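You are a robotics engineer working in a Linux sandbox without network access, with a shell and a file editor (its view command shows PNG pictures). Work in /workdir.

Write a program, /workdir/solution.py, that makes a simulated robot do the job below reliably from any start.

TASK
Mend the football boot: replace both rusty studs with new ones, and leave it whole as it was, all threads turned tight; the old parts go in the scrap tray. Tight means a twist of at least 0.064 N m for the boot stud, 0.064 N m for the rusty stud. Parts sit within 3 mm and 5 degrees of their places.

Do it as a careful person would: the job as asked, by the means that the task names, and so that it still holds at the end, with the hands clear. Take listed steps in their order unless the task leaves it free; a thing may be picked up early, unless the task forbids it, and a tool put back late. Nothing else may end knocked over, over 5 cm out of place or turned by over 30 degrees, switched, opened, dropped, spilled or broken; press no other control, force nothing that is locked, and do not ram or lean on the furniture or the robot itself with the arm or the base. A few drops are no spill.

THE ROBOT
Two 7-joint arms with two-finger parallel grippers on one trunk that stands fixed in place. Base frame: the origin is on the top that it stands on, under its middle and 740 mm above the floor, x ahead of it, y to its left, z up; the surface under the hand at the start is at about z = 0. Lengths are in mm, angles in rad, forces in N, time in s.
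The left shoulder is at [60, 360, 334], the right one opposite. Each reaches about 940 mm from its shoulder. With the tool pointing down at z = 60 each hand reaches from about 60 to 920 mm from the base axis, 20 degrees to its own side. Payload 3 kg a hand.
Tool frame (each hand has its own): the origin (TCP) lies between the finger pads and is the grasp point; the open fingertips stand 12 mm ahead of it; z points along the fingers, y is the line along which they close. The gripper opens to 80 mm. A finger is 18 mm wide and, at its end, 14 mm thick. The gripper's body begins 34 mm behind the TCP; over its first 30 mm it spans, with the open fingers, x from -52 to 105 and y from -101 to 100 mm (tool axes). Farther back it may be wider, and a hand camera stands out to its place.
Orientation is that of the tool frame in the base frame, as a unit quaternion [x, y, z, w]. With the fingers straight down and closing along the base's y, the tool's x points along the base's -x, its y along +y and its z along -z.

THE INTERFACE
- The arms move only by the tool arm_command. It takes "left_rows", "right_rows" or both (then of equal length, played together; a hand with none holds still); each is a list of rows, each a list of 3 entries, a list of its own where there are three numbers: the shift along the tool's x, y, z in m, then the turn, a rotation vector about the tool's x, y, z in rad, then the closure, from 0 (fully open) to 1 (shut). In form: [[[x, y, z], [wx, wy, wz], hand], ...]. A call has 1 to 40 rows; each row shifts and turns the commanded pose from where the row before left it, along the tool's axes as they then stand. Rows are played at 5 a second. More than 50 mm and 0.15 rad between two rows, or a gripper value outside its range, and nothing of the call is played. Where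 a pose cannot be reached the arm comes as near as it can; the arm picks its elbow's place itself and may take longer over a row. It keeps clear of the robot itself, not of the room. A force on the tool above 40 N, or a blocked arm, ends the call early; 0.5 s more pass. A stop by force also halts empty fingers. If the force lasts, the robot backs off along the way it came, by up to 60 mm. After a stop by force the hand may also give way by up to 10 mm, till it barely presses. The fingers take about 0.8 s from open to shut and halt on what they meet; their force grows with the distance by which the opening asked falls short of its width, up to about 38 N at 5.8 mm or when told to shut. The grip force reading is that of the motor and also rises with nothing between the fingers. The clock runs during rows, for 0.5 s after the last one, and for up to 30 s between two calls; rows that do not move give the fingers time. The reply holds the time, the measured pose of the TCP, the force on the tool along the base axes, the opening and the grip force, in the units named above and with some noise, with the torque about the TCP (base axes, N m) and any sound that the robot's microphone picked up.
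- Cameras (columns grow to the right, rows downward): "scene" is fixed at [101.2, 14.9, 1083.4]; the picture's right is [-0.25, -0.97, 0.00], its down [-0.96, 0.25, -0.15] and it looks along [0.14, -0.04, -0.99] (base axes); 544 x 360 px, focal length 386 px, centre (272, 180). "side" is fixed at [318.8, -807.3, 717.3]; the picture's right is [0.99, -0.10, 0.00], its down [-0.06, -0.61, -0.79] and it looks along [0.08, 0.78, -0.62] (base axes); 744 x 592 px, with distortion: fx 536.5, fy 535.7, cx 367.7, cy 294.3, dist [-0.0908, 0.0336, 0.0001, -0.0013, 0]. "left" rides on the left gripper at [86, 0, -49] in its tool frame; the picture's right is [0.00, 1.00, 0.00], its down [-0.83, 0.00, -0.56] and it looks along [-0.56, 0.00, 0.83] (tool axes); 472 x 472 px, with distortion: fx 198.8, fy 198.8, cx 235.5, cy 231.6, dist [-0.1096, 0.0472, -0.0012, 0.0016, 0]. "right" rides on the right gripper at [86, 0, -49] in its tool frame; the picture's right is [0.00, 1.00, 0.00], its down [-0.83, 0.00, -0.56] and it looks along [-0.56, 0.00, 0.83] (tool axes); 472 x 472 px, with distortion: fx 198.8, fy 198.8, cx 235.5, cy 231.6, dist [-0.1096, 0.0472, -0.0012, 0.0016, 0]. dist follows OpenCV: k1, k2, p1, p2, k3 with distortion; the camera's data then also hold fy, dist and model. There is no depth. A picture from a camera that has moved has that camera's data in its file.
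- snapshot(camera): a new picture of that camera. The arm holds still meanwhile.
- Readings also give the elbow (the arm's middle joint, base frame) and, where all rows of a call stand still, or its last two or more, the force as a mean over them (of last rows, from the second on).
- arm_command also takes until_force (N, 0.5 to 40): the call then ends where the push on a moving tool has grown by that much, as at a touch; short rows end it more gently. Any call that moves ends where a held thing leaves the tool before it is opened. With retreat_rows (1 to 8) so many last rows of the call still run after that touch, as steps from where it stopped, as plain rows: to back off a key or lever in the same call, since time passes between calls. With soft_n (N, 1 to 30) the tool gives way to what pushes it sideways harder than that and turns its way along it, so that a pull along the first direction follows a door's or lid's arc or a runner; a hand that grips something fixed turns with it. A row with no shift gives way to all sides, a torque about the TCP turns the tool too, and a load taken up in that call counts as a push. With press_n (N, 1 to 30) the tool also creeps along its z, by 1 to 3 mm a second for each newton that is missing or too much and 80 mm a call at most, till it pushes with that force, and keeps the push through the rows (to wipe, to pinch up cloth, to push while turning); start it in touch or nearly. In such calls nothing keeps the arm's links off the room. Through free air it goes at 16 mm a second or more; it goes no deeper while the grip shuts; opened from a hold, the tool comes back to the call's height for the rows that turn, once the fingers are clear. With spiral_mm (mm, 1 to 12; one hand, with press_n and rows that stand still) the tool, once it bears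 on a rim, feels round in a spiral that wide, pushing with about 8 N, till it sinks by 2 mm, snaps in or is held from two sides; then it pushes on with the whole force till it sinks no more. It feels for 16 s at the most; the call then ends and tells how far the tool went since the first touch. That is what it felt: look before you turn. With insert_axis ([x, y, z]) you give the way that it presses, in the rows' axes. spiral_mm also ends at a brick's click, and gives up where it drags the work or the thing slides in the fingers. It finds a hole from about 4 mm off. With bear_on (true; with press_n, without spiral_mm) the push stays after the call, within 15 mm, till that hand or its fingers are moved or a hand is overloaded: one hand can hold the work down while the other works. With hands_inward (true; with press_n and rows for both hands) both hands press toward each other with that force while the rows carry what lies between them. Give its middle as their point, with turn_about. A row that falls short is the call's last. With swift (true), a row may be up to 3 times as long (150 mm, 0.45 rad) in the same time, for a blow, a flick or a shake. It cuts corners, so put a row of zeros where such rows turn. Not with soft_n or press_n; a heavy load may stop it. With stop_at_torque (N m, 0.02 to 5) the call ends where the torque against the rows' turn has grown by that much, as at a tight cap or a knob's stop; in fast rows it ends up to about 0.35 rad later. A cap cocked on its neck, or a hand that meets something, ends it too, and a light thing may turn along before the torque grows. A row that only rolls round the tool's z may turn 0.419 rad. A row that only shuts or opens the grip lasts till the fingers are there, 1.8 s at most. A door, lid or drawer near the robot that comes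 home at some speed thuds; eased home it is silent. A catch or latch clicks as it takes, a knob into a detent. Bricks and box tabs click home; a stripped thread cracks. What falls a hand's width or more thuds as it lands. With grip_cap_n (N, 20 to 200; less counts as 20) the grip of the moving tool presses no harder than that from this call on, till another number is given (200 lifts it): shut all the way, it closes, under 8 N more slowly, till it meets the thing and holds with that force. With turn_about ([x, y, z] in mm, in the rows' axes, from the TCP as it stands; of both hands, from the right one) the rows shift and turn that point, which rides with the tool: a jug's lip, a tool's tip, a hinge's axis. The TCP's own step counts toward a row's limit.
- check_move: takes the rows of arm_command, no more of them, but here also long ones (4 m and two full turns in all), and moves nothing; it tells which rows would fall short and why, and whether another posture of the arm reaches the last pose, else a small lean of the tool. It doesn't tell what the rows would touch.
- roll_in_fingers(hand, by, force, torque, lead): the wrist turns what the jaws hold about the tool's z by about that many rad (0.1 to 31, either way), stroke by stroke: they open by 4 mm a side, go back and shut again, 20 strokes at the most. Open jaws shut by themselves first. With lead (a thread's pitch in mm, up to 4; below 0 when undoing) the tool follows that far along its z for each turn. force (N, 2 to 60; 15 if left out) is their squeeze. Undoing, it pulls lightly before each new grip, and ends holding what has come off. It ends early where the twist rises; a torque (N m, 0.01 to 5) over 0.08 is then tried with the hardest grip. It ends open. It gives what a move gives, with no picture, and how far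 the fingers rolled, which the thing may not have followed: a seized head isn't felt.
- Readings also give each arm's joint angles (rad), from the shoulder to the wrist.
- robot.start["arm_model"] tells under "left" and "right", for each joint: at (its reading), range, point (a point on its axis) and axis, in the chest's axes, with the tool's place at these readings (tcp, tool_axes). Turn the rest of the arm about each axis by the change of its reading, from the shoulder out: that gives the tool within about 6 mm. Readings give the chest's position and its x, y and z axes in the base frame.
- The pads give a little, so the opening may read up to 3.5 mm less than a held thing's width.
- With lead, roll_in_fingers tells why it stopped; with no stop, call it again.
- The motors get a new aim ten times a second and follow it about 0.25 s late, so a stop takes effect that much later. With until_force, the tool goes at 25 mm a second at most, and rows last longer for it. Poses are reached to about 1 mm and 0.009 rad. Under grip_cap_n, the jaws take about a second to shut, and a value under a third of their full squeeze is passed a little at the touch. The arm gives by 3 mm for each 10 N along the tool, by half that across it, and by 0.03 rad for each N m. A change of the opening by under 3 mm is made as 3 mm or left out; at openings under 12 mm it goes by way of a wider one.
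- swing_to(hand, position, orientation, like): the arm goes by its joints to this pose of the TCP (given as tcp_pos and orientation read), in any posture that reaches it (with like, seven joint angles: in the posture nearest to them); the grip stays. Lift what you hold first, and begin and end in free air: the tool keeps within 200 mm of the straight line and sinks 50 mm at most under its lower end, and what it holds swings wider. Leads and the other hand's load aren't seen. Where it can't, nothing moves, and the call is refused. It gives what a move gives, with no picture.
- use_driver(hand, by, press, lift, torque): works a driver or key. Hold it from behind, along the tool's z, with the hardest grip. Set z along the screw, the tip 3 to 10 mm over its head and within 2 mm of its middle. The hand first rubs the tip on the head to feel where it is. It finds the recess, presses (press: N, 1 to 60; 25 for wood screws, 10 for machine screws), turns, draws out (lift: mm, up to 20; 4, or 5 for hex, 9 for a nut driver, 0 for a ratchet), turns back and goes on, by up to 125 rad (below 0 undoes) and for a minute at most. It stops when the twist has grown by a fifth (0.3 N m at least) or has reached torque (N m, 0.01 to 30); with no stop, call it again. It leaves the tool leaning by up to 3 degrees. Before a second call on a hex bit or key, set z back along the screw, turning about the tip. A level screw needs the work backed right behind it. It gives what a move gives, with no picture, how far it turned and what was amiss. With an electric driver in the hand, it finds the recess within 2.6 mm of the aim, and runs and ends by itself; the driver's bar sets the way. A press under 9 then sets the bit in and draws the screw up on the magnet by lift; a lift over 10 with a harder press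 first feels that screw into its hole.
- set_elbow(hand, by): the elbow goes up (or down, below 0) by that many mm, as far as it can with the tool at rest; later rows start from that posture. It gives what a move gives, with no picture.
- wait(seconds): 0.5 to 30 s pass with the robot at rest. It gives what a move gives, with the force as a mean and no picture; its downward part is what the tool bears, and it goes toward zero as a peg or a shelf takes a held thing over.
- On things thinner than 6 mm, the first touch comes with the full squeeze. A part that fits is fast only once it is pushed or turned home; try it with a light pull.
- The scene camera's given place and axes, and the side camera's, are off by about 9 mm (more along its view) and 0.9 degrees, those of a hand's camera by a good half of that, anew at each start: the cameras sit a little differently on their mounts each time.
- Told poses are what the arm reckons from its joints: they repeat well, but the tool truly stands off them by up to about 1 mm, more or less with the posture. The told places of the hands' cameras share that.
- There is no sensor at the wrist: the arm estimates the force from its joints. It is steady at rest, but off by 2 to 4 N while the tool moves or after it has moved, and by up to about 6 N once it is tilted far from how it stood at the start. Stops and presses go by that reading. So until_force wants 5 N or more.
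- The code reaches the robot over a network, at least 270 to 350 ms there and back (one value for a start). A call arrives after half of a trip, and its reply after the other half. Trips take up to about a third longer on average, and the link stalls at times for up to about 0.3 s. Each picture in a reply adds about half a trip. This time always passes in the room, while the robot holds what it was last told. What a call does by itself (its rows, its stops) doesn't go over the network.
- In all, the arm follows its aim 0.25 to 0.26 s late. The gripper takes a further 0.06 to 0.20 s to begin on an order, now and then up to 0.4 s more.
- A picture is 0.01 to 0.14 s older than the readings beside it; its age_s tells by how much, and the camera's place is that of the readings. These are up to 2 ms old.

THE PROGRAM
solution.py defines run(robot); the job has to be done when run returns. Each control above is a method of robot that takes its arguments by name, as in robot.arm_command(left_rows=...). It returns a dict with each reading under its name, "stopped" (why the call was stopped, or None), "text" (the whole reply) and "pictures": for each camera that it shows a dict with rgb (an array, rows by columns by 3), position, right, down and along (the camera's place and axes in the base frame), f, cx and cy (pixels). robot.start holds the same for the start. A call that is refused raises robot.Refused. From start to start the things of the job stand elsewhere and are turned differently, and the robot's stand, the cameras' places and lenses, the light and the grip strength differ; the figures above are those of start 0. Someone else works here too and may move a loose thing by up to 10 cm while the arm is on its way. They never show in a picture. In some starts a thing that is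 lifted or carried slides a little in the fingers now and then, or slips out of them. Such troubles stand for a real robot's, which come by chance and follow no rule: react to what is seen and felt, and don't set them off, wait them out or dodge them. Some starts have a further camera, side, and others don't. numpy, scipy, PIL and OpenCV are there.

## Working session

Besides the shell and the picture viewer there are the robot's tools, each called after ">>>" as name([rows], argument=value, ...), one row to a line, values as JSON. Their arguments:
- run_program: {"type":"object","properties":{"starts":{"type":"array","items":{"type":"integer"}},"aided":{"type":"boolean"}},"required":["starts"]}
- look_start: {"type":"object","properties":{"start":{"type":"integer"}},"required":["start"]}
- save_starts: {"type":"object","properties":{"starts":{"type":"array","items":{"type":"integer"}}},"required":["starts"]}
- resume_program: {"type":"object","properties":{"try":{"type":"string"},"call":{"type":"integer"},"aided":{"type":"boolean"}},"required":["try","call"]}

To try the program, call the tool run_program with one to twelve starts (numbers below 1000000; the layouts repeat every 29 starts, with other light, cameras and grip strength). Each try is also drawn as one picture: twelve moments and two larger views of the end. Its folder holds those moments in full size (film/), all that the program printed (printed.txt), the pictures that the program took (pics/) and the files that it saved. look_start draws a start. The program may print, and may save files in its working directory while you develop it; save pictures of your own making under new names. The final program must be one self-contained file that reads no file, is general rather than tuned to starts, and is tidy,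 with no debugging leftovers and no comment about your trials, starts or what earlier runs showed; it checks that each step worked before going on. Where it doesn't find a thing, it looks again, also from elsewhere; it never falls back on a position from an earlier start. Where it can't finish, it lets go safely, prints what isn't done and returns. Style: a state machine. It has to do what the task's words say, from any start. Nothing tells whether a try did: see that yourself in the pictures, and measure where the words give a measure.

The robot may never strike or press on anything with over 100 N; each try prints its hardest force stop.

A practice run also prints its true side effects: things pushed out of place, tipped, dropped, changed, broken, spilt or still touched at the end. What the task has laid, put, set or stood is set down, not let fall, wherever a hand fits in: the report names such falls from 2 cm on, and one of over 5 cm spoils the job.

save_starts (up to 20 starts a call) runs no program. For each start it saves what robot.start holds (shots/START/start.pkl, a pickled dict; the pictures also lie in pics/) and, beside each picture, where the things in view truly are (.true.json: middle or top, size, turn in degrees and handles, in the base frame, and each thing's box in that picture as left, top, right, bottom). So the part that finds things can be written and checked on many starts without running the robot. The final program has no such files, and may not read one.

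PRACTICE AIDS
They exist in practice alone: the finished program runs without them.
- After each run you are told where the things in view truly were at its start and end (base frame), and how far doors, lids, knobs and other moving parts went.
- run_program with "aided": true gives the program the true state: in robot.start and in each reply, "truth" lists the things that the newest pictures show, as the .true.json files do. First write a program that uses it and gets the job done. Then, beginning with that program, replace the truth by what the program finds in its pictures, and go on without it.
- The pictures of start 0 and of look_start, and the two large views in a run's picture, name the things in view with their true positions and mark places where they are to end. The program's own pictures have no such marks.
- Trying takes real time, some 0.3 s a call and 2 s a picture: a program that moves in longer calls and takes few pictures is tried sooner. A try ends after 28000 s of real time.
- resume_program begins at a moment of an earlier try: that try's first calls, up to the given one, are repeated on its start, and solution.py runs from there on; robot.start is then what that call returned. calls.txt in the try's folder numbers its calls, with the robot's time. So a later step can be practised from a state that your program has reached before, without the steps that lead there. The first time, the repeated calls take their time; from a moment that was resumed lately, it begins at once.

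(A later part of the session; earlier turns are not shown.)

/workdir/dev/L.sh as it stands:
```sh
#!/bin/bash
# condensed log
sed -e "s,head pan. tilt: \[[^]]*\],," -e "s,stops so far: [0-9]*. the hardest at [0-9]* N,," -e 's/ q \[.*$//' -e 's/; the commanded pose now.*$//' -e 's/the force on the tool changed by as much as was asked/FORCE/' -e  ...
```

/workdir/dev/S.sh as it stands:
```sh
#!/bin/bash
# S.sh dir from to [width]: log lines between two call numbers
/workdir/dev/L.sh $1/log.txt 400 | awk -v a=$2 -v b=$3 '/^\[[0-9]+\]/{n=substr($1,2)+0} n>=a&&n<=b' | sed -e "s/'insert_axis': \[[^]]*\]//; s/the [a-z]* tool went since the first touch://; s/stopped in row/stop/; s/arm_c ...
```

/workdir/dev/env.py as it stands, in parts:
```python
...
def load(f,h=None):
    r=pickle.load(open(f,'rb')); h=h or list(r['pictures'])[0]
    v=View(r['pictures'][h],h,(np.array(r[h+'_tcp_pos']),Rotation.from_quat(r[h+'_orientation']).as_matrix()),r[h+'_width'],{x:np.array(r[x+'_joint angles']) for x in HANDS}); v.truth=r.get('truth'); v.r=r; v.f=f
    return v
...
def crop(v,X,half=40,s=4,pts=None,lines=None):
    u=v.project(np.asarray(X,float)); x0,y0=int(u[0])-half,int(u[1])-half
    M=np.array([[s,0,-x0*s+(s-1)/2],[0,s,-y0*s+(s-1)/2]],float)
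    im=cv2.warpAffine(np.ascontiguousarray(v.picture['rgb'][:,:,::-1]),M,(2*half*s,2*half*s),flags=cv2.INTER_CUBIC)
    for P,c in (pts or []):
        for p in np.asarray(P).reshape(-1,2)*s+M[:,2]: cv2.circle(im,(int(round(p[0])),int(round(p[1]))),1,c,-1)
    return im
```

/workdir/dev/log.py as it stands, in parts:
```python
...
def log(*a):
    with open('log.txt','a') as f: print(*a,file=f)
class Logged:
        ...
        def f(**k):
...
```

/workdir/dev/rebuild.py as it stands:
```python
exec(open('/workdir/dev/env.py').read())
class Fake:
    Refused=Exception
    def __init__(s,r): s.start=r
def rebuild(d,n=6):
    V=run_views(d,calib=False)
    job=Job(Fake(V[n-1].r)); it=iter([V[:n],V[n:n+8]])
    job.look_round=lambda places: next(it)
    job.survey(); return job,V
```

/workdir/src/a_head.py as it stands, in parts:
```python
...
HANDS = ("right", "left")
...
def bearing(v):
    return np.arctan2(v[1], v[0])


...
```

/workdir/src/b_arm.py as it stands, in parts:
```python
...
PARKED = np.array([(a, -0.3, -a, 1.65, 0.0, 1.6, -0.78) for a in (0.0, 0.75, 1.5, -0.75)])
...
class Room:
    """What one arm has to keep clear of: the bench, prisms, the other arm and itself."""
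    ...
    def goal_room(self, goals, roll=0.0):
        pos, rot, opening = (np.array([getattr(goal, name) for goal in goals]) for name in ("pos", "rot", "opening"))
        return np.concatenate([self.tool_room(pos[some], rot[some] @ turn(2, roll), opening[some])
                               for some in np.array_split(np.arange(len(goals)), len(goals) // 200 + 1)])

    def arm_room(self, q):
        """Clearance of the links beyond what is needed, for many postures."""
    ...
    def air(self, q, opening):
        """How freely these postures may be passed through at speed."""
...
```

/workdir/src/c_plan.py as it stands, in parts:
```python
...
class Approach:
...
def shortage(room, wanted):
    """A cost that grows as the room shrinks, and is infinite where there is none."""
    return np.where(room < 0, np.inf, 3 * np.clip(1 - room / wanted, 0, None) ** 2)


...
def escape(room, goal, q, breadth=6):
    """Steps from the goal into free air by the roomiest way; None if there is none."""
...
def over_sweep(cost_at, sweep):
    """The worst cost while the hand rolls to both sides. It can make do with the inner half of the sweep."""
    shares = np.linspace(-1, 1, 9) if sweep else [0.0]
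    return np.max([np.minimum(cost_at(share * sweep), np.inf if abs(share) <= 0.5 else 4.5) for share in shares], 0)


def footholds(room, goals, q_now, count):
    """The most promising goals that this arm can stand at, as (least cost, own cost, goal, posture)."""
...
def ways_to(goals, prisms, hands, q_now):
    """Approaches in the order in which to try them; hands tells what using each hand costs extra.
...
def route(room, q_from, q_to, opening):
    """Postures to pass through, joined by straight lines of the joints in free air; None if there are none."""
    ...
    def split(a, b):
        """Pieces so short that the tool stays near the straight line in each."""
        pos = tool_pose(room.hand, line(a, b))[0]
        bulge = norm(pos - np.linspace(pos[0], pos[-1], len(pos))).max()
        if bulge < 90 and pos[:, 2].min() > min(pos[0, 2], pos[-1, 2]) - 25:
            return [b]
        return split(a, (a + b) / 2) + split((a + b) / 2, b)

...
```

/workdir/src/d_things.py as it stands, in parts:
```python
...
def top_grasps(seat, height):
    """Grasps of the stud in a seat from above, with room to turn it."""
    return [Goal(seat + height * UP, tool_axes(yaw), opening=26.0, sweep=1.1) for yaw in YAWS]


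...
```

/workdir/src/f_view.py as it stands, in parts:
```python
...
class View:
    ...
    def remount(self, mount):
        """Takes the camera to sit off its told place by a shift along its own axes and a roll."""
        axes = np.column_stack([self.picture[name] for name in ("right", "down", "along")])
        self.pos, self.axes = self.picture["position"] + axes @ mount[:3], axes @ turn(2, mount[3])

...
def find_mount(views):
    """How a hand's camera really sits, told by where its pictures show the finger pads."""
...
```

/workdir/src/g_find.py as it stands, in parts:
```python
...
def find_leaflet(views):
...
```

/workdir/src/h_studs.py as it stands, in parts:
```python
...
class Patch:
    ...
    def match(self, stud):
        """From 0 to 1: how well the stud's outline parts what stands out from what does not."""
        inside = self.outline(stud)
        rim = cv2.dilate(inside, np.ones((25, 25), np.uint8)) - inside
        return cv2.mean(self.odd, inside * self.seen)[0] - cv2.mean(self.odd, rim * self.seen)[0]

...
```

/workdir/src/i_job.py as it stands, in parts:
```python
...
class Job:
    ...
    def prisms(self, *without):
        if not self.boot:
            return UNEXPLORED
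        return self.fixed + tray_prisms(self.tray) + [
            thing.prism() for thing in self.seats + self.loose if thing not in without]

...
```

```bash
cd /workdir && dev/S.sh runs/035_start70 157 173 260 | grep -v "snap"; dev/S.sh runs/035_start74 46 56 200; dev/S.sh runs/035_start74 56 90 200 | grep "^##\|^  \|check\|REFUS\|reach\|TROU" | head -24
```

```text
[157] t866 r 28 u15 -> [345.7, -106.6, 166.9] w 30.1 F [1.1, 1.2, -0.4] 
[158] t890 swing l   -> [527.3, 360.0, 638.2] w 30.1 F [1.1, -0.8, -0.2] dq 0.02
[159] t892 swing l   -> [527.3, 360.0, 638.2] w 30.1 F [1.1, -0.7, -0.2] dq 0.02
[160] t896 swing l   -> [551.1, 402.4, 595.3] w 30.1 F [2.0, 1.1, -1.1] dq 0.05
[161] t900 swing l   -> [593.2, 406.4, 490.8] w 30.1 F [-0.7, 2.9, -0.7] dq 0.01
[162] t905 swing l   -> [533.9, 384.9, 627.9] w 30.1 F [2.3, 1.7, 0.9] dq 0.02
[163] t908 swing l   -> [551.1, 317.6, 595.5] w 30.1 F [0.8, -0.3, 0.8] dq 0.06
[164] t912 swing l   -> [527.5, 360.1, 637.8] w 30.1 F [-0.4, -1.3, 1.3] dq 0.01
[165] t916 swing l   -> [551.1, 402.2, 596.2] w 30.1 F [-0.9, 2.5, 1.8] dq 0.05
[166] t920 swing l   -> [593.5, 406.2, 491.3] w 30.1 F [-0.3, 2.0, -0.3] dq 0.01
[167] t925 swing l   -> [534.0, 384.1, 628.1] w 30.1 F [-1.4, -0.2, -0.6] dq 0.02
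[168] t928 swing l   -> [550.9, 317.7, 595.7] w 30.1 F [0.5, -1.4, -0.8] dq 0.06
[169] t932 swing l   -> [527.5, 359.7, 638.0] w 30.1 F [-1.3, 0.2, 0.3] dq 0.01
[170] t936 swing l   -> [551.1, 402.3, 595.9] w 30.1 F [0.6, 1.7, -0.8] dq 0.03
[171] t940 swing l   -> [593.4, 407.0, 490.4] w 30.1 F [-0.1, 3.4, 0.1] dq 0.00
[172] t945 swing l   -> [534.0, 385.0, 627.9] w 30.1 F [1.3, 2.4, -0.2] dq 0.02
[173] t948 swing l   -> [550.7, 317.5, 595.3] w 30.1 F [-0.9, -0.4, -1.0] dq 0.06
TROUBLE there is no way to get there
## recover call 173 t948
## choose call 173 t948
## pick call 173 t948
[46] t320 r 38 u15 -> [224.7, 73.7, 163.7] w 14.8 F [-1.2, -4.7, -4.7]  stop 12: FORCE
[47] t322 r 28 u15 -> [224.6, 73.3, 164.6] w 14.8 F [-0.9, -4.2, -1.2]  stop 9: FORCE
[49] t325 r 22 u15 -> [224.4, 73.4, 164.7] w 14.8 F [-0.1, -4.1, -1.3]  stop 8: FORCE
[50] t327 r 16 u15 -> [224.4, 73.3, 164.8] w 14.8 F [-0.9, -4.0, -3.4]  stop 4: FORCE
[52] t329 r 15 u15 -> [224.3, 75.7, 167.0] w 14.8 F [0.0, -4.8, 2.6]  stop 5: FORCE
[53] t330 r 12 u15 -> [224.2, 76.2, 172.0] w 11.8 F [1.8, -9.1, 11.6]  stop 3: FORCE
[54] t332 r 11 u15 -> [223.3, 76.9, 179.2] w 0.0 F [2.8, -2.9, 3.3]  stop 4: FORCE
TROUBLE the right hand has lost its stud
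## recover call 54 t332
[55] t334 r 1  -> [223.3, 77.1, 179.1] w 26.0 F [2.6, -2.2, -1.3] 
[56] t336 r 10 u15 -> [220.4, 71.4, 214.1] w 26.0 F [0.2, -0.9, -0.7] 
## choose call 57 t341
## unscrew call 57 t341
  near r #0/3 c2.8 [224.  74. 157.] y-90 t0 o26 n6
  held mid [0.  0.  5.5] [ 0.  0. -1.] true [-0.3  0.2  3.5] [-0. -0. -1.] w 15.1
  seat missing [224.4  74.  143.2] turned -43.6
## discard call 77 t427
  near r #0/3 c1.5 [ 372. -203.   22.] y-150 t0 o26 n7
  before lowering: held mid [0.  0.  5.5] [ 0.  0. -1.] true [-0.2  0.3  3.2] [ 0.06 -0.03 -1.  ] w 15.1
## choose call 89 t451
## unscrew call 89 t451
TROUBLE there is no way to get there
## recover call 89 t451
## choose call 89 t451
## unscrew call 89 t451
TROUBLE there is no way to get there
## recover call 89 t451
## choose call 89 t451
## unscrew call 89 t451
TROUBLE there is no way to get there
## recover call 89 t451
## choose call 89 t451
## unscrew call 89 t451
TROUBLE there is no way to get there
## recover call 89 t451
```

```bash
cd /workdir && for s in 67 71; do echo == $s; dev/L.sh runs/035_start$s/log.txt 250 | grep -B1 "held thing left\|passed its limit" | sed "s/'insert_axis': \[[^]]*\]//" | cut -c1-210;  dev/L.sh runs/035_start$s/log.txt 250 | grep "before lowering\|  held mid\|^## insert\|^## set_down\|TROU" | sed 's/held mid//' | cut -c1-130 | sed -n '5,44p'; done
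```

```text
== 67
[177] t884 swing r   -> [527.7, -360.1, 638.5] w 29.9 F [1.9, 0.0, 0.6] dq 0.03
[178] t886 swing l   -> [514.6, 69.0, 332.4] w 0.0 F [2.8, 4.6, 3.4] dq 0.18 heard: thud stopped: the held thing left the tool; the commanded pose is now the measured one
--
[279] t1206 arm_c r 40 u15 -> [276.9, -74.9, 184.4] w 14.6 F [-0.2, 0.4, 0.2] 
[280] t1213 arm_c r 40 u15 -> [275.7, -74.0, 163.0] w 14.6 F [-1.2, 2.3, -2.4]   stopped in row 34: the force on the tool passed its limit at 65 N (the readings are from after the stop); the commanded pose is n
--
[439] t1947 swing l   -> [439.5, 439.2, 76.3] w 15.0 F [1.3, 1.4, 2.5] dq 0.00 
[441] t1951 arm_c l 12 u10 -> [440.4, 439.9, 29.1] w 0.0 F [-0.7, -1.1, 2.1]   stopped in row 12: the held thing left the tool; the commanded pose is now the measured one
--
[509] t2073 swing l   -> [650.4, 266.5, 371.9] w 17.0 F [-0.9, 0.8, 1.1] dq 0.08 
[510] t2075 swing l   -> [579.2, 81.7, 303.6] w 0.0 F [-4.8, -6.8, -1.7] dq 0.52 heard: thud  stopped: the held thing left the tool; the commanded pose is now the measured one
--
[585] t2263 arm_c l 9 u15 -> [675.2, 352.5, 188.0] w 23.6 F [-0.2, -2.5, -0.9]  
[586] t2268 arm_c l 40 u15 -> [689.5, 338.3, 94.6] w 0.0 F [-0.2, -2.5, 0.0]   stopped in row 20: the held thing left the tool; the commanded pose is now the measured one
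--
## insert call 684 t2480
[685] t2483 swing l   -> [536.1, 450.1, 184.0] w 0.0 F [2.0, 0.6, 7.2] dq 0.62 heard: thud  stopped: the held thing left the tool; the commanded pose is now the measured one
   [1.9 0.  6.3] [-0.44 -0.9   0.09] true [ 4.6 -0.3  4.7] [-0.94 -0.32  0.14] w 18.4
## set_down call 123 t740
  before lowering:  [1.9 0.  6.3] [-0.44 -0.9   0.09] true [ 8.6 -0.4  7. ] [-0.99 -0.11  0.12] w 15.1
   [-0.8  0.   7.2] [ 0.98 -0.01 -0.2 ] true [-0.7 -0.   8. ] [ 0.98  0.1  -0.2 ] w 16.8
## insert call 154 t805
  before lowering:  [-0.8  0.   7.2] [ 0.98 -0.01 -0.2 ] true [-0.7  0.4 14.7] [ 0.97  0.11 -0.23] w 15.0
  before lowering:  [-0.8  0.   7.2] [ 0.98 -0.01 -0.2 ] true [-0.   0.7 14.8] [ 0.97  0.1  -0.22] w 14.8
  before lowering:  [-0.8  0.   7.2] [ 0.98 -0.01 -0.2 ] true [ 0.4  0.9 15.4] [ 0.98  0.08 -0.2 ] w 14.6
TROUBLE the stud does not go into its seat
   [-0.8  0.   7.2] [ 0.98 -0.01 -0.2 ] true [ 1.9  0.3 14.6] [ 0.89  0.4  -0.21] w 14.6
## set_down call 176 t882
TROUBLE the left hand has lost its stud
   [1.3 0.  7.7] [-0.39  0.91  0.13] true [1.6 0.1 7.7] [-0.4   0.91  0.13] w 23.6
## set_down call 226 t1034
  before lowering:  [1.3 0.  7.7] [-0.39  0.91  0.13] true [ 1.8 -0.5  7.6] [-0.39  0.91  0.13] w 23.6
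   [-2.4  0.   6.6] [ 0.98  0.   -0.21] true [0.  0.1 5.7] [ 0.99 -0.01 -0.17] w 17.2
## insert call 252 t1086
  before lowering:  [-2.4  0.   6.6] [ 0.98  0.   -0.21] true [0.2 0.1 6.2] [ 0.99  0.   -0.15] w 17.2
   [0.  0.  5.5] [ 0.  0. -1.] true [-0.9 -0.5  8.8] [ 0.06  0.03 -1.  ] w 14.6
## insert call 314 t1470
  before lowering:  [0.  0.  5.5] [ 0.  0. -1.] true [0.3 0.1 8. ] [ 0.  0. -1.] w 14.6
   [-0.1  0.   5.5] [ 1.   -0.05 -0.01] true [ 2.7 -0.1  5.2] [-0.98  0.04  0.21] w 16.8
## set_down call 393 t1821
  before lowering:  [-0.1  0.   5.5] [ 1.   -0.05 -0.01] true [ 2.4 -0.2  2.9] [-0.97  0.05  0.22] w 16.3
   [-2.6  0.   6.8] [ 0.98  0.   -0.21] true [-1.9 -0.3  6.4] [-0.88 -0.01  0.47] w 17.0
## insert call 416 t1869
  before lowering:  [-2.6  0.   6.8] [ 0.98  0.   -0.21] true [-2.   0.6  0.2] [ 0.91  0.1  -0.4 ] w 15.1
  before lowering:  [-2.6  0.   6.8] [ 0.98  0.   -0.21] true [-1.2  0.1  0.3] [ 0.91  0.1  -0.4 ] w 15.1
  before lowering:  [-2.6  0.   6.8] [ 0.98  0.   -0.21] true [-1.4 -0.4  0.1] [ 0.9   0.11 -0.41] w 15.1
TROUBLE the stud does not go into its seat
   [-2.6  0.   6.8] [ 0.98  0.   -0.21] true [-1.4 -0.4 -0.2] [ 0.9   0.11 -0.41] w 15.1
## set_down call 437 t1939
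TROUBLE the left hand has lost its stud
   [-2.   0.   7.3] [ 0.98  0.   -0.21] true [ 0.4 -0.3  7.2] [-0.97 -0.02  0.23] w 17.0
## insert call 508 t2069
TROUBLE the left hand has lost its stud
TROUBLE the left hand has lost its stud
   [1.7 0.  6.3] [-0.01  1.    0.  ] true [2.4 0.1 6.2] [ 0.53 -0.75  0.4 ] w 24.1
## set_down call 662 t2434
  before lowering:  [1.7 0.  6.3] [-0.01  1.    0.  ] true [ 3.  -0.7  6. ] [ 0.03 -1.   -0.  ] w 24.1
== 71
  before lowering: held mid [-2.4  0.   7.2] [ 0.98 -0.   -0.21] true [-2.8 -0.5  7.2] [ 0.98 -0.   -0.21] w 17.0
[153] t736 arm_c l 15 u6 -> [278.2, -80.7, 160.1] w 17.0 F [-0.3, 0.4, -1.9]   stopped in row 8: the force on the tool passed its limit at 40 N (the readings are from after the stop); the commanded pose is now 
--
## set_down call 219 t886
[220] t890 swing l   -> [390.5, 54.8, 245.1] w 0.0 F [-0.1, 0.8, -1.7] dq 0.03 heard: thud  stopped: the held thing left the tool; the commanded pose is now the measured one
   [-0.7  0.   5.4] [-0.05  1.    0.01] true [ 0.6 -0.3  5.9] [-0.01  1.    0.01] w 24.0
## set_down call 111 t646
  before lowering:  [-0.7  0.   5.4] [-0.05  1.    0.01] true [ 0.1 -0.8  5.3] [0.02 1.   0.03] w 24.0
   [-2.4  0.   7.2] [ 0.98 -0.   -0.21] true [-1.6  0.4  7.3] [ 0.98 -0.01 -0.2 ] w 17.0
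## insert call 143 t713
  before lowering:  [-2.4  0.   7.2] [ 0.98 -0.   -0.21] true [-2.  -0.4  7.4] [ 0.98  0.   -0.21] w 17.0
  before lowering:  [-2.4  0.   7.2] [ 0.98 -0.   -0.21] true [-2.8 -0.5  7.2] [ 0.98 -0.   -0.21] w 17.0
  before lowering:  [-2.4  0.   7.2] [ 0.98 -0.   -0.21] true [-3.  -0.6  7.8] [ 0.98  0.   -0.21] w 16.6
TROUBLE the stud does not go into its seat
   [-2.4  0.   7.2] [ 0.98 -0.   -0.21] true [-3.  -0.9  7.9] [ 0.98 -0.   -0.21] w 16.6
## set_down call 165 t764
  before lowering:  [-2.4  0.   7.2] [ 0.98 -0.   -0.21] true [-3.1  0.1  8.9] [ 0.98 -0.01 -0.19] w 16.6
   [-2.8  0.   6.9] [ 0.98 -0.   -0.21] true [-3.1  0.4  7.9] [ 0.98 -0.   -0.21] w 17.0
## insert call 196 t830
  before lowering:  [-2.8  0.   6.9] [ 0.98 -0.   -0.21] true [-2.3 -0.7  6.3] [ 0.98  0.02 -0.18] w 15.0
  before lowering:  [-2.8  0.   6.9] [ 0.98 -0.   -0.21] true [-3.6 -0.4  6.8] [ 0.98 -0.   -0.21] w 15.0
  before lowering:  [-2.8  0.   6.9] [ 0.98 -0.   -0.21] true [-2.9 -0.8  6.4] [ 0.98 -0.   -0.19] w 15.0
TROUBLE the stud does not go into its seat
   [-2.8  0.   6.9] [ 0.98 -0.   -0.21] true [-2.8 -0.2  6.5] [ 0.98 -0.01 -0.21] w 15.0
## set_down call 219 t886
TROUBLE the left hand has lost its stud
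   [-3.5  0.   7. ] [-0.76  0.23 -0.61] true [-5.2 -0.8  6.2] [-0.78  0.14 -0.6 ] w 17.6
## set_down call 255 t981
TROUBLE there is no way to get there
## set_down call 265 t986
TROUBLE there is no way to get there
## set_down call 271 t986
TROUBLE there is no way to get there
## set_down call 277 t986
TROUBLE there is no way to get there
## set_down call 283 t986
TROUBLE there is no way to get there
```

```bash
cd /workdir && cat >> dev/env.py <<'E'
_M={}
def view_of(d,n):
    v=load(f'{d}/s{n:03d}.pkl')
    if (d,v.hand) not in _M:
        V0=[load(f) for f in sorted(glob.glob(d+'/s[0-9]*.pkl'))[:6]]
        _M[d,v.hand]=find_mount([x for x in V0 if x.hand==v.hand])[0]
    v.remount(_M[d,v.hand]); return v
def tiles(ims,cols):
    ims=list(ims)
    while len(ims)%cols: ims.append(np.zeros_like(ims[0]))
    return np.vstack([np.hstack(ims[i:i+cols]) for i in range(0,len(ims),cols)])
def label(im,t):
    cv2.putText(im,t,(3,14),cv2.FONT_HERSHEY_SIMPLEX,0.45,(0,255,255),1); return im
E
cat > tmp/t3.py <<'E'
exec(open('/workdir/dev/env.py').read())
import re
out=[]
for d in ['runs/035_start60','runs/035_start67','runs/035_start62','runs/035_start71','runs/034_start57','runs/035_start83','runs/035_start77','runs/035_start59']:
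    L=open(d+'/log.txt').read().split('\n'); last=None; k=0
    for i,l in enumerate(L):
        if 'before lowering' in l and '[ 0.98' in l.split('true')[0] and 'near' in L[i-2] and 't78' in L[i-2]:
            n=int(re.match(r'\[(\d+)',L[i-1]).group(1)); v=view_of(d,n); k+=1
            if k>3: break
            p,R=v.pose
            out.append(label(crop(v,p+R@[5,0,8],37,4),d[-2:]+' '+l.split('true')[1].split(']')[0]+' w'+l.split('w ')[-1]))
cv2.imwrite('tmp/a.png',tiles(out[:16],4)); print(len(out))
E
OMP_NUM_THREADS=1 python3 tmp/t3.py
```

```text
17
```

View /workdir/tmp/a.png

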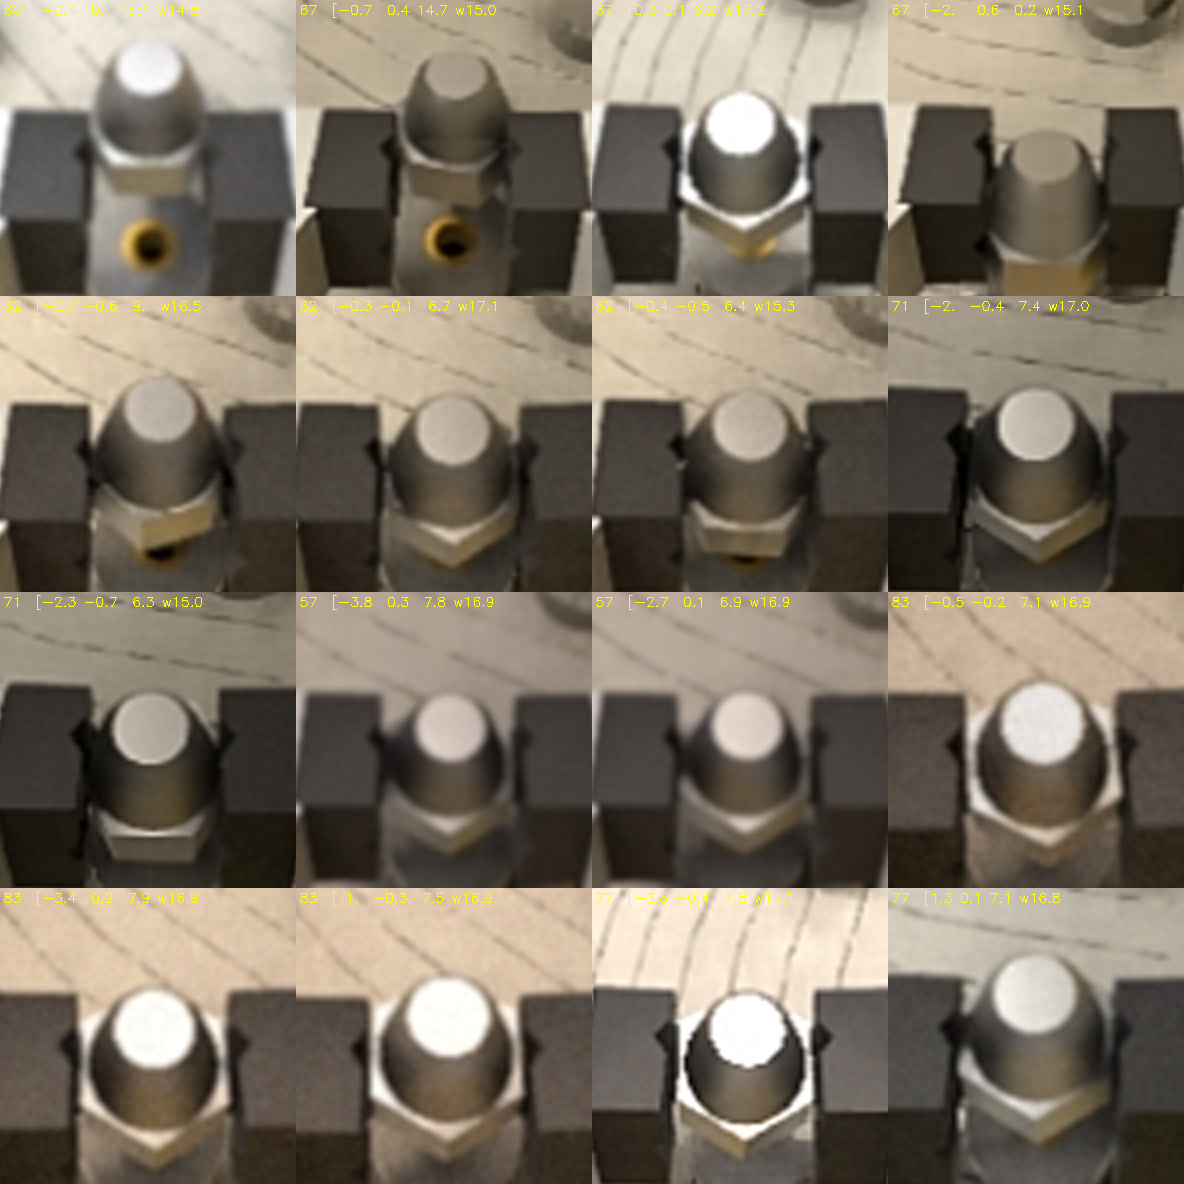

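```bash
cd /workdir && dev/S.sh runs/035_start71 148 163 150 | grep -v "snap\|before"; dev/S.sh runs/035_start71 202 217 150 | grep -v "snap\|before";  dev/S.sh runs/035_start83 160 175 150 | grep -v "snap\|before"; dev/S.sh runs/035_start74 36 46 200
```

```text
[149] t729 l 21 u6 -> [278.3, -80.2, 158.2] w 17.0 F [-0.1, 1.4, -0.1]  stop 17: FORCE
[150] t731 l 7 u6 -> [278.4, -80.3, 158.2] w 17.0 F [-0.1, 1.5, -0.3]  stop 4: FORCE
[151] t733 l 9 u6 -> [278.2, -80.1, 166.2] w 17.0 F [-0.5, 0.3, -2.1] 
[153] t736 l 15 u6 -> [278.2, -80.7, 160.1] w 17.0 F [-0.3, 0.4, -1.9]   stop 8: the force on the tool passed its limit at 40 N (the readings are from
[154] t738 l 9 u6 -> [278.6, -80.9, 158.8] w 16.6 F [-0.3, 0.7, -1.4]   stop 5: FORCE
[155] t742 l 3 {'press_n': 6, 'spiral_mm': 4, } -> [278.6, -81.0, 158.9] w 16.6 F [-0.7, 0.5, -1.2]   [0.0, 0.0, 0.0]  stop 3: it sank and bears again
[156] t744 l 9 u6 -> [278.6, -81.0, 158.9] w 16.6 F [-1.3, 0.6, -1.7]   stop 3: FORCE
[157] t747 l 9 u6 -> [278.4, -80.6, 167.5] w 16.6 F [-1.1, 0.4, -2.4]  
[159] t750 l 16 u6 -> [278.5, -81.0, 158.8] w 16.6 F [-0.3, 1.0, -1.7]   stop 9: FORCE
[160] t751 l 8 u6 -> [278.5, -81.1, 158.8] w 16.6 F [-0.2, 1.2, -1.1]   stop 4: FORCE
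[161] t756 l 3 {'press_n': 6, 'spiral_mm': 6, } -> [278.5, -81.1, 158.8] w 16.6 F [-0.7, 1.8, -0.8]   [0.0, -0.1, 0.0]  stop 3: it sank and bears agai
[162] t758 l 9 u6 -> [278.5, -81.1, 158.8] w 16.6 F [-0.2, 0.2, -1.2]   stop 4: FORCE
[163] t760 l 9 u6 -> [278.4, -81.0, 167.5] w 16.6 F [-1.7, 0.1, -2.1]  
TROUBLE the stud does not go into its seat
## recover call 163 t760
[203] t847 l 21 u6 -> [278.2, -79.4, 158.7] w 15.0 F [-0.1, 1.0, 0.1]   stop 17: FORCE
[204] t848 l 7 u6 -> [278.2, -79.4, 158.6] w 15.0 F [-0.1, 0.9, 0.1]   stop 3: FORCE
[205] t850 l 9 u6 -> [278.2, -79.4, 158.7] w 15.0 F [-0.2, 1.1, -1.4]   stop 3: FORCE
[206] t852 l 8 u6 -> [278.9, -79.6, 166.9] w 15.0 F [-1.1, -0.8, -2.0]  
[208] t856 l 16 u6 -> [278.0, -79.5, 158.8] w 15.0 F [-1.0, 1.6, -0.5]   stop 11: FORCE
[209] t857 l 7 u6 -> [278.1, -79.5, 158.8] w 15.0 F [-0.6, 1.5, -0.1]   stop 4: FORCE
[210] t866 l 3 {'press_n': 6, 'spiral_mm': 4, } -> [278.3, -79.9, 158.6] w 15.0 F [-1.9, 1.6, 1.0]   [0.2, -0.4, -0.2]  stop 3: it sank and bears agai
[211] t869 l 9 u6 -> [278.4, -80.2, 167.1] w 15.0 F [-1.2, 0.7, -1.1]  
[213] t872 l 16 u6 -> [278.2, -79.6, 158.8] w 15.0 F [-0.3, 2.2, -0.2]   stop 10: FORCE
[214] t874 l 7 u6 -> [278.2, -79.6, 158.8] w 15.0 F [-0.5, 1.0, -0.7]   stop 3: FORCE
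[215] t878 l 3 {'press_n': 6, 'spiral_mm': 6, } -> [278.2, -79.6, 158.7] w 15.0 F [-0.4, 1.6, -1.1]   [-0.1, 0.0, 0.0]  stop 3: it sank and bears agai
[216] t880 l 9 u6 -> [278.2, -79.6, 158.7] w 15.0 F [-0.5, 2.1, -0.3]   stop 4: FORCE
[217] t882 l 9 u6 -> [278.2, -79.4, 166.5] w 15.0 F [-0.3, 1.1, -0.7]  
TROUBLE the stud does not go into its seat
## recover call 217 t882
[160] t831 r 20 u6 -> [230.7, -128.7, 156.7] w 16.9 F [0.7, 2.3, 1.0]   stop 17: FORCE
[161] t833 r 6 u6 -> [230.6, -128.7, 156.7] w 16.9 F [0.4, 2.0, 0.4]   stop 3: FORCE
[162] t834 r 9 u6 -> [230.6, -128.6, 156.8] w 16.9 F [0.4, 1.8, 0.1]   stop 3: FORCE
[163] t836 r 8 u6 -> [230.8, -128.4, 164.5] w 16.9 F [0.5, 1.3, -2.4]  
[165] t840 r 14 u6 -> [230.5, -128.7, 156.7] w 16.9 F [1.9, 1.2, 0.4]   stop 11: FORCE
[166] t841 r 6 u6 -> [230.5, -128.6, 156.7] w 16.9 F [1.4, 1.6, -0.1]   stop 3: FORCE
[167] t849 r 3 {'press_n': 6, 'spiral_mm': 4, } -> [230.6, -128.4, 156.5] w 16.9 F [1.6, 1.6, 1.4]   [0.0, 0.2, -0.1]  stop 3: it sank and bears again
[168] t850 r 9 u6 -> [230.5, -128.4, 156.6] w 16.9 F [2.0, 1.4, 1.0]   stop 2: FORCE
[169] t852 r 8 u6 -> [230.7, -128.5, 164.8] w 16.9 F [0.6, 2.4, -0.1]  
[171] t856 r 14 u6 -> [230.7, -128.5, 156.9] w 16.9 F [1.7, 2.2, -0.1]   stop 11: FORCE
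[172] t857 r 6 u6 -> [230.7, -128.5, 156.9] w 16.9 F [1.6, 2.1, 0.2]   stop 3: FORCE
[173] t862 r 3 {'press_n': 6, 'spiral_mm': 6, } -> [230.6, -128.4, 156.8] w 16.9 F [0.9, 2.8, -0.2]   [-0.1, 0.1, -0.1]  stop 3: it sank and bears aga
[174] t864 r 9 u6 -> [230.7, -128.3, 156.9] w 16.9 F [1.2, 2.7, -0.7]   stop 3: FORCE
[175] t866 r 8 u6 -> [230.6, -128.5, 165.0] w 16.9 F [0.6, -0.4, -0.4]  
TROUBLE the stud does not go into its seat
## recover call 175 t866
[36] t255 r 2 u15 -> [221.9, 72.0, 213.8] w 15.1 F [0.3, -1.9, -0.6] 
[37] t264 r 40 u15 -> [221.9, 72.3, 185.7] w 15.1 F [0.7, -4.2, 0.2] 
[38] t273 r 40 u15 -> [222.6, 72.5, 164.8] w 15.1 F [0.5, -2.8, -0.7] 
[39] t282 r 40 u15 -> [222.7, 73.0, 173.1] w 15.1 F [1.8, -1.8, -0.2] 
[40] t289 r 33 u15 -> [220.0, 70.8, 213.5] w 15.1 F [1.8, -2.4, -1.0] 
[41] t298 r 40 u15 -> [223.0, 73.3, 185.8] w 15.1 F [1.0, -1.3, -0.1] 
[42] t307 r 40 u15 -> [224.3, 74.6, 163.3] w 14.8 F [-1.2, -0.5, -5.8] 
[43] t313 r 40 u15 -> [224.6, 74.2, 163.5] w 14.8 F [-3.1, -6.7, -3.6]  stop 27: FORCE
[44] t316 r 40 u15 -> [224.7, 73.8, 163.4] w 14.8 F [-0.2, -4.5, -2.7]  stop 13: FORCE
[46] t320 r 38 u15 -> [224.7, 73.7, 163.7] w 14.8 F [-1.2, -4.7, -4.7]  stop 12: FORCE
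```

```bash
cd /workdir && cat > tmp/t1.py <<'E'
exec(open('/workdir/dev/rebuild.py').read())
job,V=rebuild('runs/035_start74')
print([(s.stud,s.pos) for s in job.seats]); print(find_leaflet(V[:6]))
seat=job.seats[5]; P=job.prisms(seat)
for h in HANDS:
    room=Room(h,P,PARKED[0])
    goals=top_grasps(seat.pos,13.5)
    print(over_sweep(lambda r: shortage(room.goal_room(goals,r),20),1.1))
    F=footholds(room,goals,PARKED[0],40); print([(round(f[0],1),round(np.degrees(bearing(f[2].rot[:,0]))),escape(room,f[2],f[3]) is not None) for f in F])
E
OMP_NUM_THREADS=1 python3 tmp/t1.py; grep "  seat" runs/035_start74/log.txt | cut -c1-200
```

```text
[('rusty', array([221.99,  72.17, 143.2 ])), ('good', array([281.99,  71.68, 143.2 ])), ('good', array([221.53,  16.17, 143.2 ])), ('good', array([282.53,  15.67, 143.2 ])), ('good', array([ 230.49, -109.9 ,  143.2 ])), ('rusty', array([ 270.49, -110.23,  143.2 ]))]
(Place(pos=array([-90.29, -79.79,   0.  ]), yaw=np.float64(3.150524568726102)), np.float32(0.6846889))
[2.3  2.86 2.85 2.84 2.83 2.81 2.79 2.79 2.81 2.82 2.84 2.85 2.3  2.86 2.85 2.84 2.83 2.81 2.79 2.79 2.81 2.82 2.84 2.85]
[(np.float64(4.9), 0, True), (np.float64(4.5), 180, True), (np.float64(8.3), 105, True), (np.float64(5.0), -75, True), (np.float64(5.0), -90, True), (np.float64(5.1), -60, True), (np.float64(7.9), 120, True), (np.float64(5.0), -105, True), (np.float64(8.1), 75, True), (np.float64(6.2), 135, True), (np.float64(5.0), -45, True), (np.float64(5.0), -120, True), (np.float64(7.8), 60, True), (np.float64(5.0), 150, True), (np.float64(5.5), -30, True), (np.float64(5.0), -135, True), (np.float64(6.3), 45, True), (np.float64(5.1), 165, True), (np.float64(5.5), -15, True), (np.float64(5.6), 30, True), (np.float64(5.0), -150, True), (np.float64(5.1), -165, True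), (np.float64(5.5), 15, True)]
[2.3  2.86 2.85 2.84 2.83 2.81 2.79 2.79 2.81 2.82 2.84 2.85 2.3  2.86 2.85 2.84 2.83 2.81 2.79 2.79 2.81 2.82 2.84 2.85]
[(np.float64(2.5), 0, True), (np.float64(3.1), 180, True), (np.float64(2.9), 105, True), (np.float64(7.8), -75, True), (np.float64(8.1), -90, True), (np.float64(3.0), 90, True), (np.float64(4.4), -60, True), (np.float64(2.9), 120, True), (np.float64(8.6), -105, True), (np.float64(3.0), 75, True), (np.float64(2.9), 135, True), (np.float64(3.6), -45, True), (np.float64(3.0), 60, True), (np.float64(3.0), 150, True), (np.float64(3.3), -30, True), (np.float64(8.0), -135, True), (np.float64(3.0), 45, True), (np.float64(3.3), 165, True), (np.float64(3.1), -15, True), (np.float64(3.0), 30, True), (np.float64(7.8), -150, True), (np.float64(6.0), -165, True), (np.float64(3.0), 15, True)]
  seats [('rusty', [222.0, 72.2, 143.2]), ('rusty', [270.5, -110.2, 143.2])] spots [[212.0, 144.0, 8.0], [280.0, 164.0, 8.0], [203.0, -121.0, 20.0], [305.0, -98.0, 20.0]] {'right': array([-1.62,  1.91
  seat missing [224.4  74.  143.2] turned -43.6
```

```bash
cd /workdir && grep "swing" runs/035_start74/log.txt | tail -3 | cut -c1-200; grep "^\[15[2-4]\]" runs/035_start70/log.txt | cut -c1-200; cat > tmp/t1.py <<'E'
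exec(open('/workdir/dev/rebuild.py').read())
import re
job,V=rebuild('runs/035_start74')
l=[l for l in open('runs/035_start74/log.txt') if 'swing r' in l][-1]
q=np.array(l.split(' q [')[1].strip(' ]\n').split(),float)
seat=job.seats[5]; P=job.prisms(seat)
Q={'right':q,'left':PARKED[0]}
A=ways_to(top_grasps(seat.pos,13.5),P,{'right':0,'left':0},Q)
for a in A:
    room=a.room
    print(room.hand,a.cost,a.q,room.air(np.array([Q[room.hand],a.q,PARKED[0]]),26.), route(room,Q[room.hand],a.q,26.) is not None)
room=Room('right',P,PARKED[0])
for qq in (q,PARKED[0]):
  print(room.air(qq[None],26.),room.arm_room(qq[None]),[Room('right',[p],PARKED[0]).arm_room(qq[None]).round().item() for p in P])
print(route(room,q,PARKED[0],26.))
E
OMP_NUM_THREADS=1 python3 tmp/t1.py
```

```text
[79] t431 swing r   -> [444.8, -56.0, 231.4] w 15.1 F [0.8, -2.2, -0.5] dq 0.13 q [ 0.21 -0.08  0.48  2.47 -0.13  0.64 -0.11]
[80] t433 swing r   -> [391.7, -188.5, 85.8] w 15.1 F [-0.4, -1.6, -0.7] dq 0.04 q [-0.45  0.15  0.85  2.72 -0.14  0.45  0.02]
[90] t482 swing l   -> [527.6, 359.8, 638.0] w 80.1 F [0.6, -0.8, 1.0] dq 0.02 q [ 0.02 -0.3  -0.02  1.65 -0.01  1.6  -0.78]
[152] t850 swing l   -> [527.3, 360.0, 638.2] w 30.1 F [0.9, -0.9, 0.1] dq 0.02 q [ 0.02 -0.3  -0.02  1.65 -0.01  1.6  -0.78]
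[153] t852 swing r   -> [344.8, -107.3, 168.0] w 30.1 F [0.6, 2.2, -0.1] dq 0.03 q [0.54 0.24 0.13 2.21 0.07 1.47 0.12]
left 2.4698768664008597 [ 0.92  0.06  0.23  2.32 -0.02  0.76 -1.98] [-27.73  47.59 -27.73] True
left 2.938021869877614 [ 0.95  0.06  0.2   2.32 -0.02  0.76 -0.15] [-27.73  40.65 -27.73] True
left 2.939921492610095 [ 1.03  0.06  0.12  2.32 -0.01  0.76  0.11] [-27.73  40.88 -27.73] True
[43.51] [46.] [46.0, 46.0, 46.0, 46.0, 46.0, 46.0, 46.0, 46.0, 46.0, 46.0, 46.0, 46.0, 46.0, 46.0, 46.0, 46.0, 46.0, 46.0, 46.0, 46.0, 46.0, 46.0, 46.0]
[-27.73] [23.28] [46.0, 46.0, 46.0, 46.0, 46.0, 46.0, 46.0, 46.0, 23.0, 46.0, 46.0, 46.0, 46.0, 46.0, 46.0, 46.0, 46.0, 46.0, 46.0, 46.0, 46.0, 46.0, 46.0]
None
```

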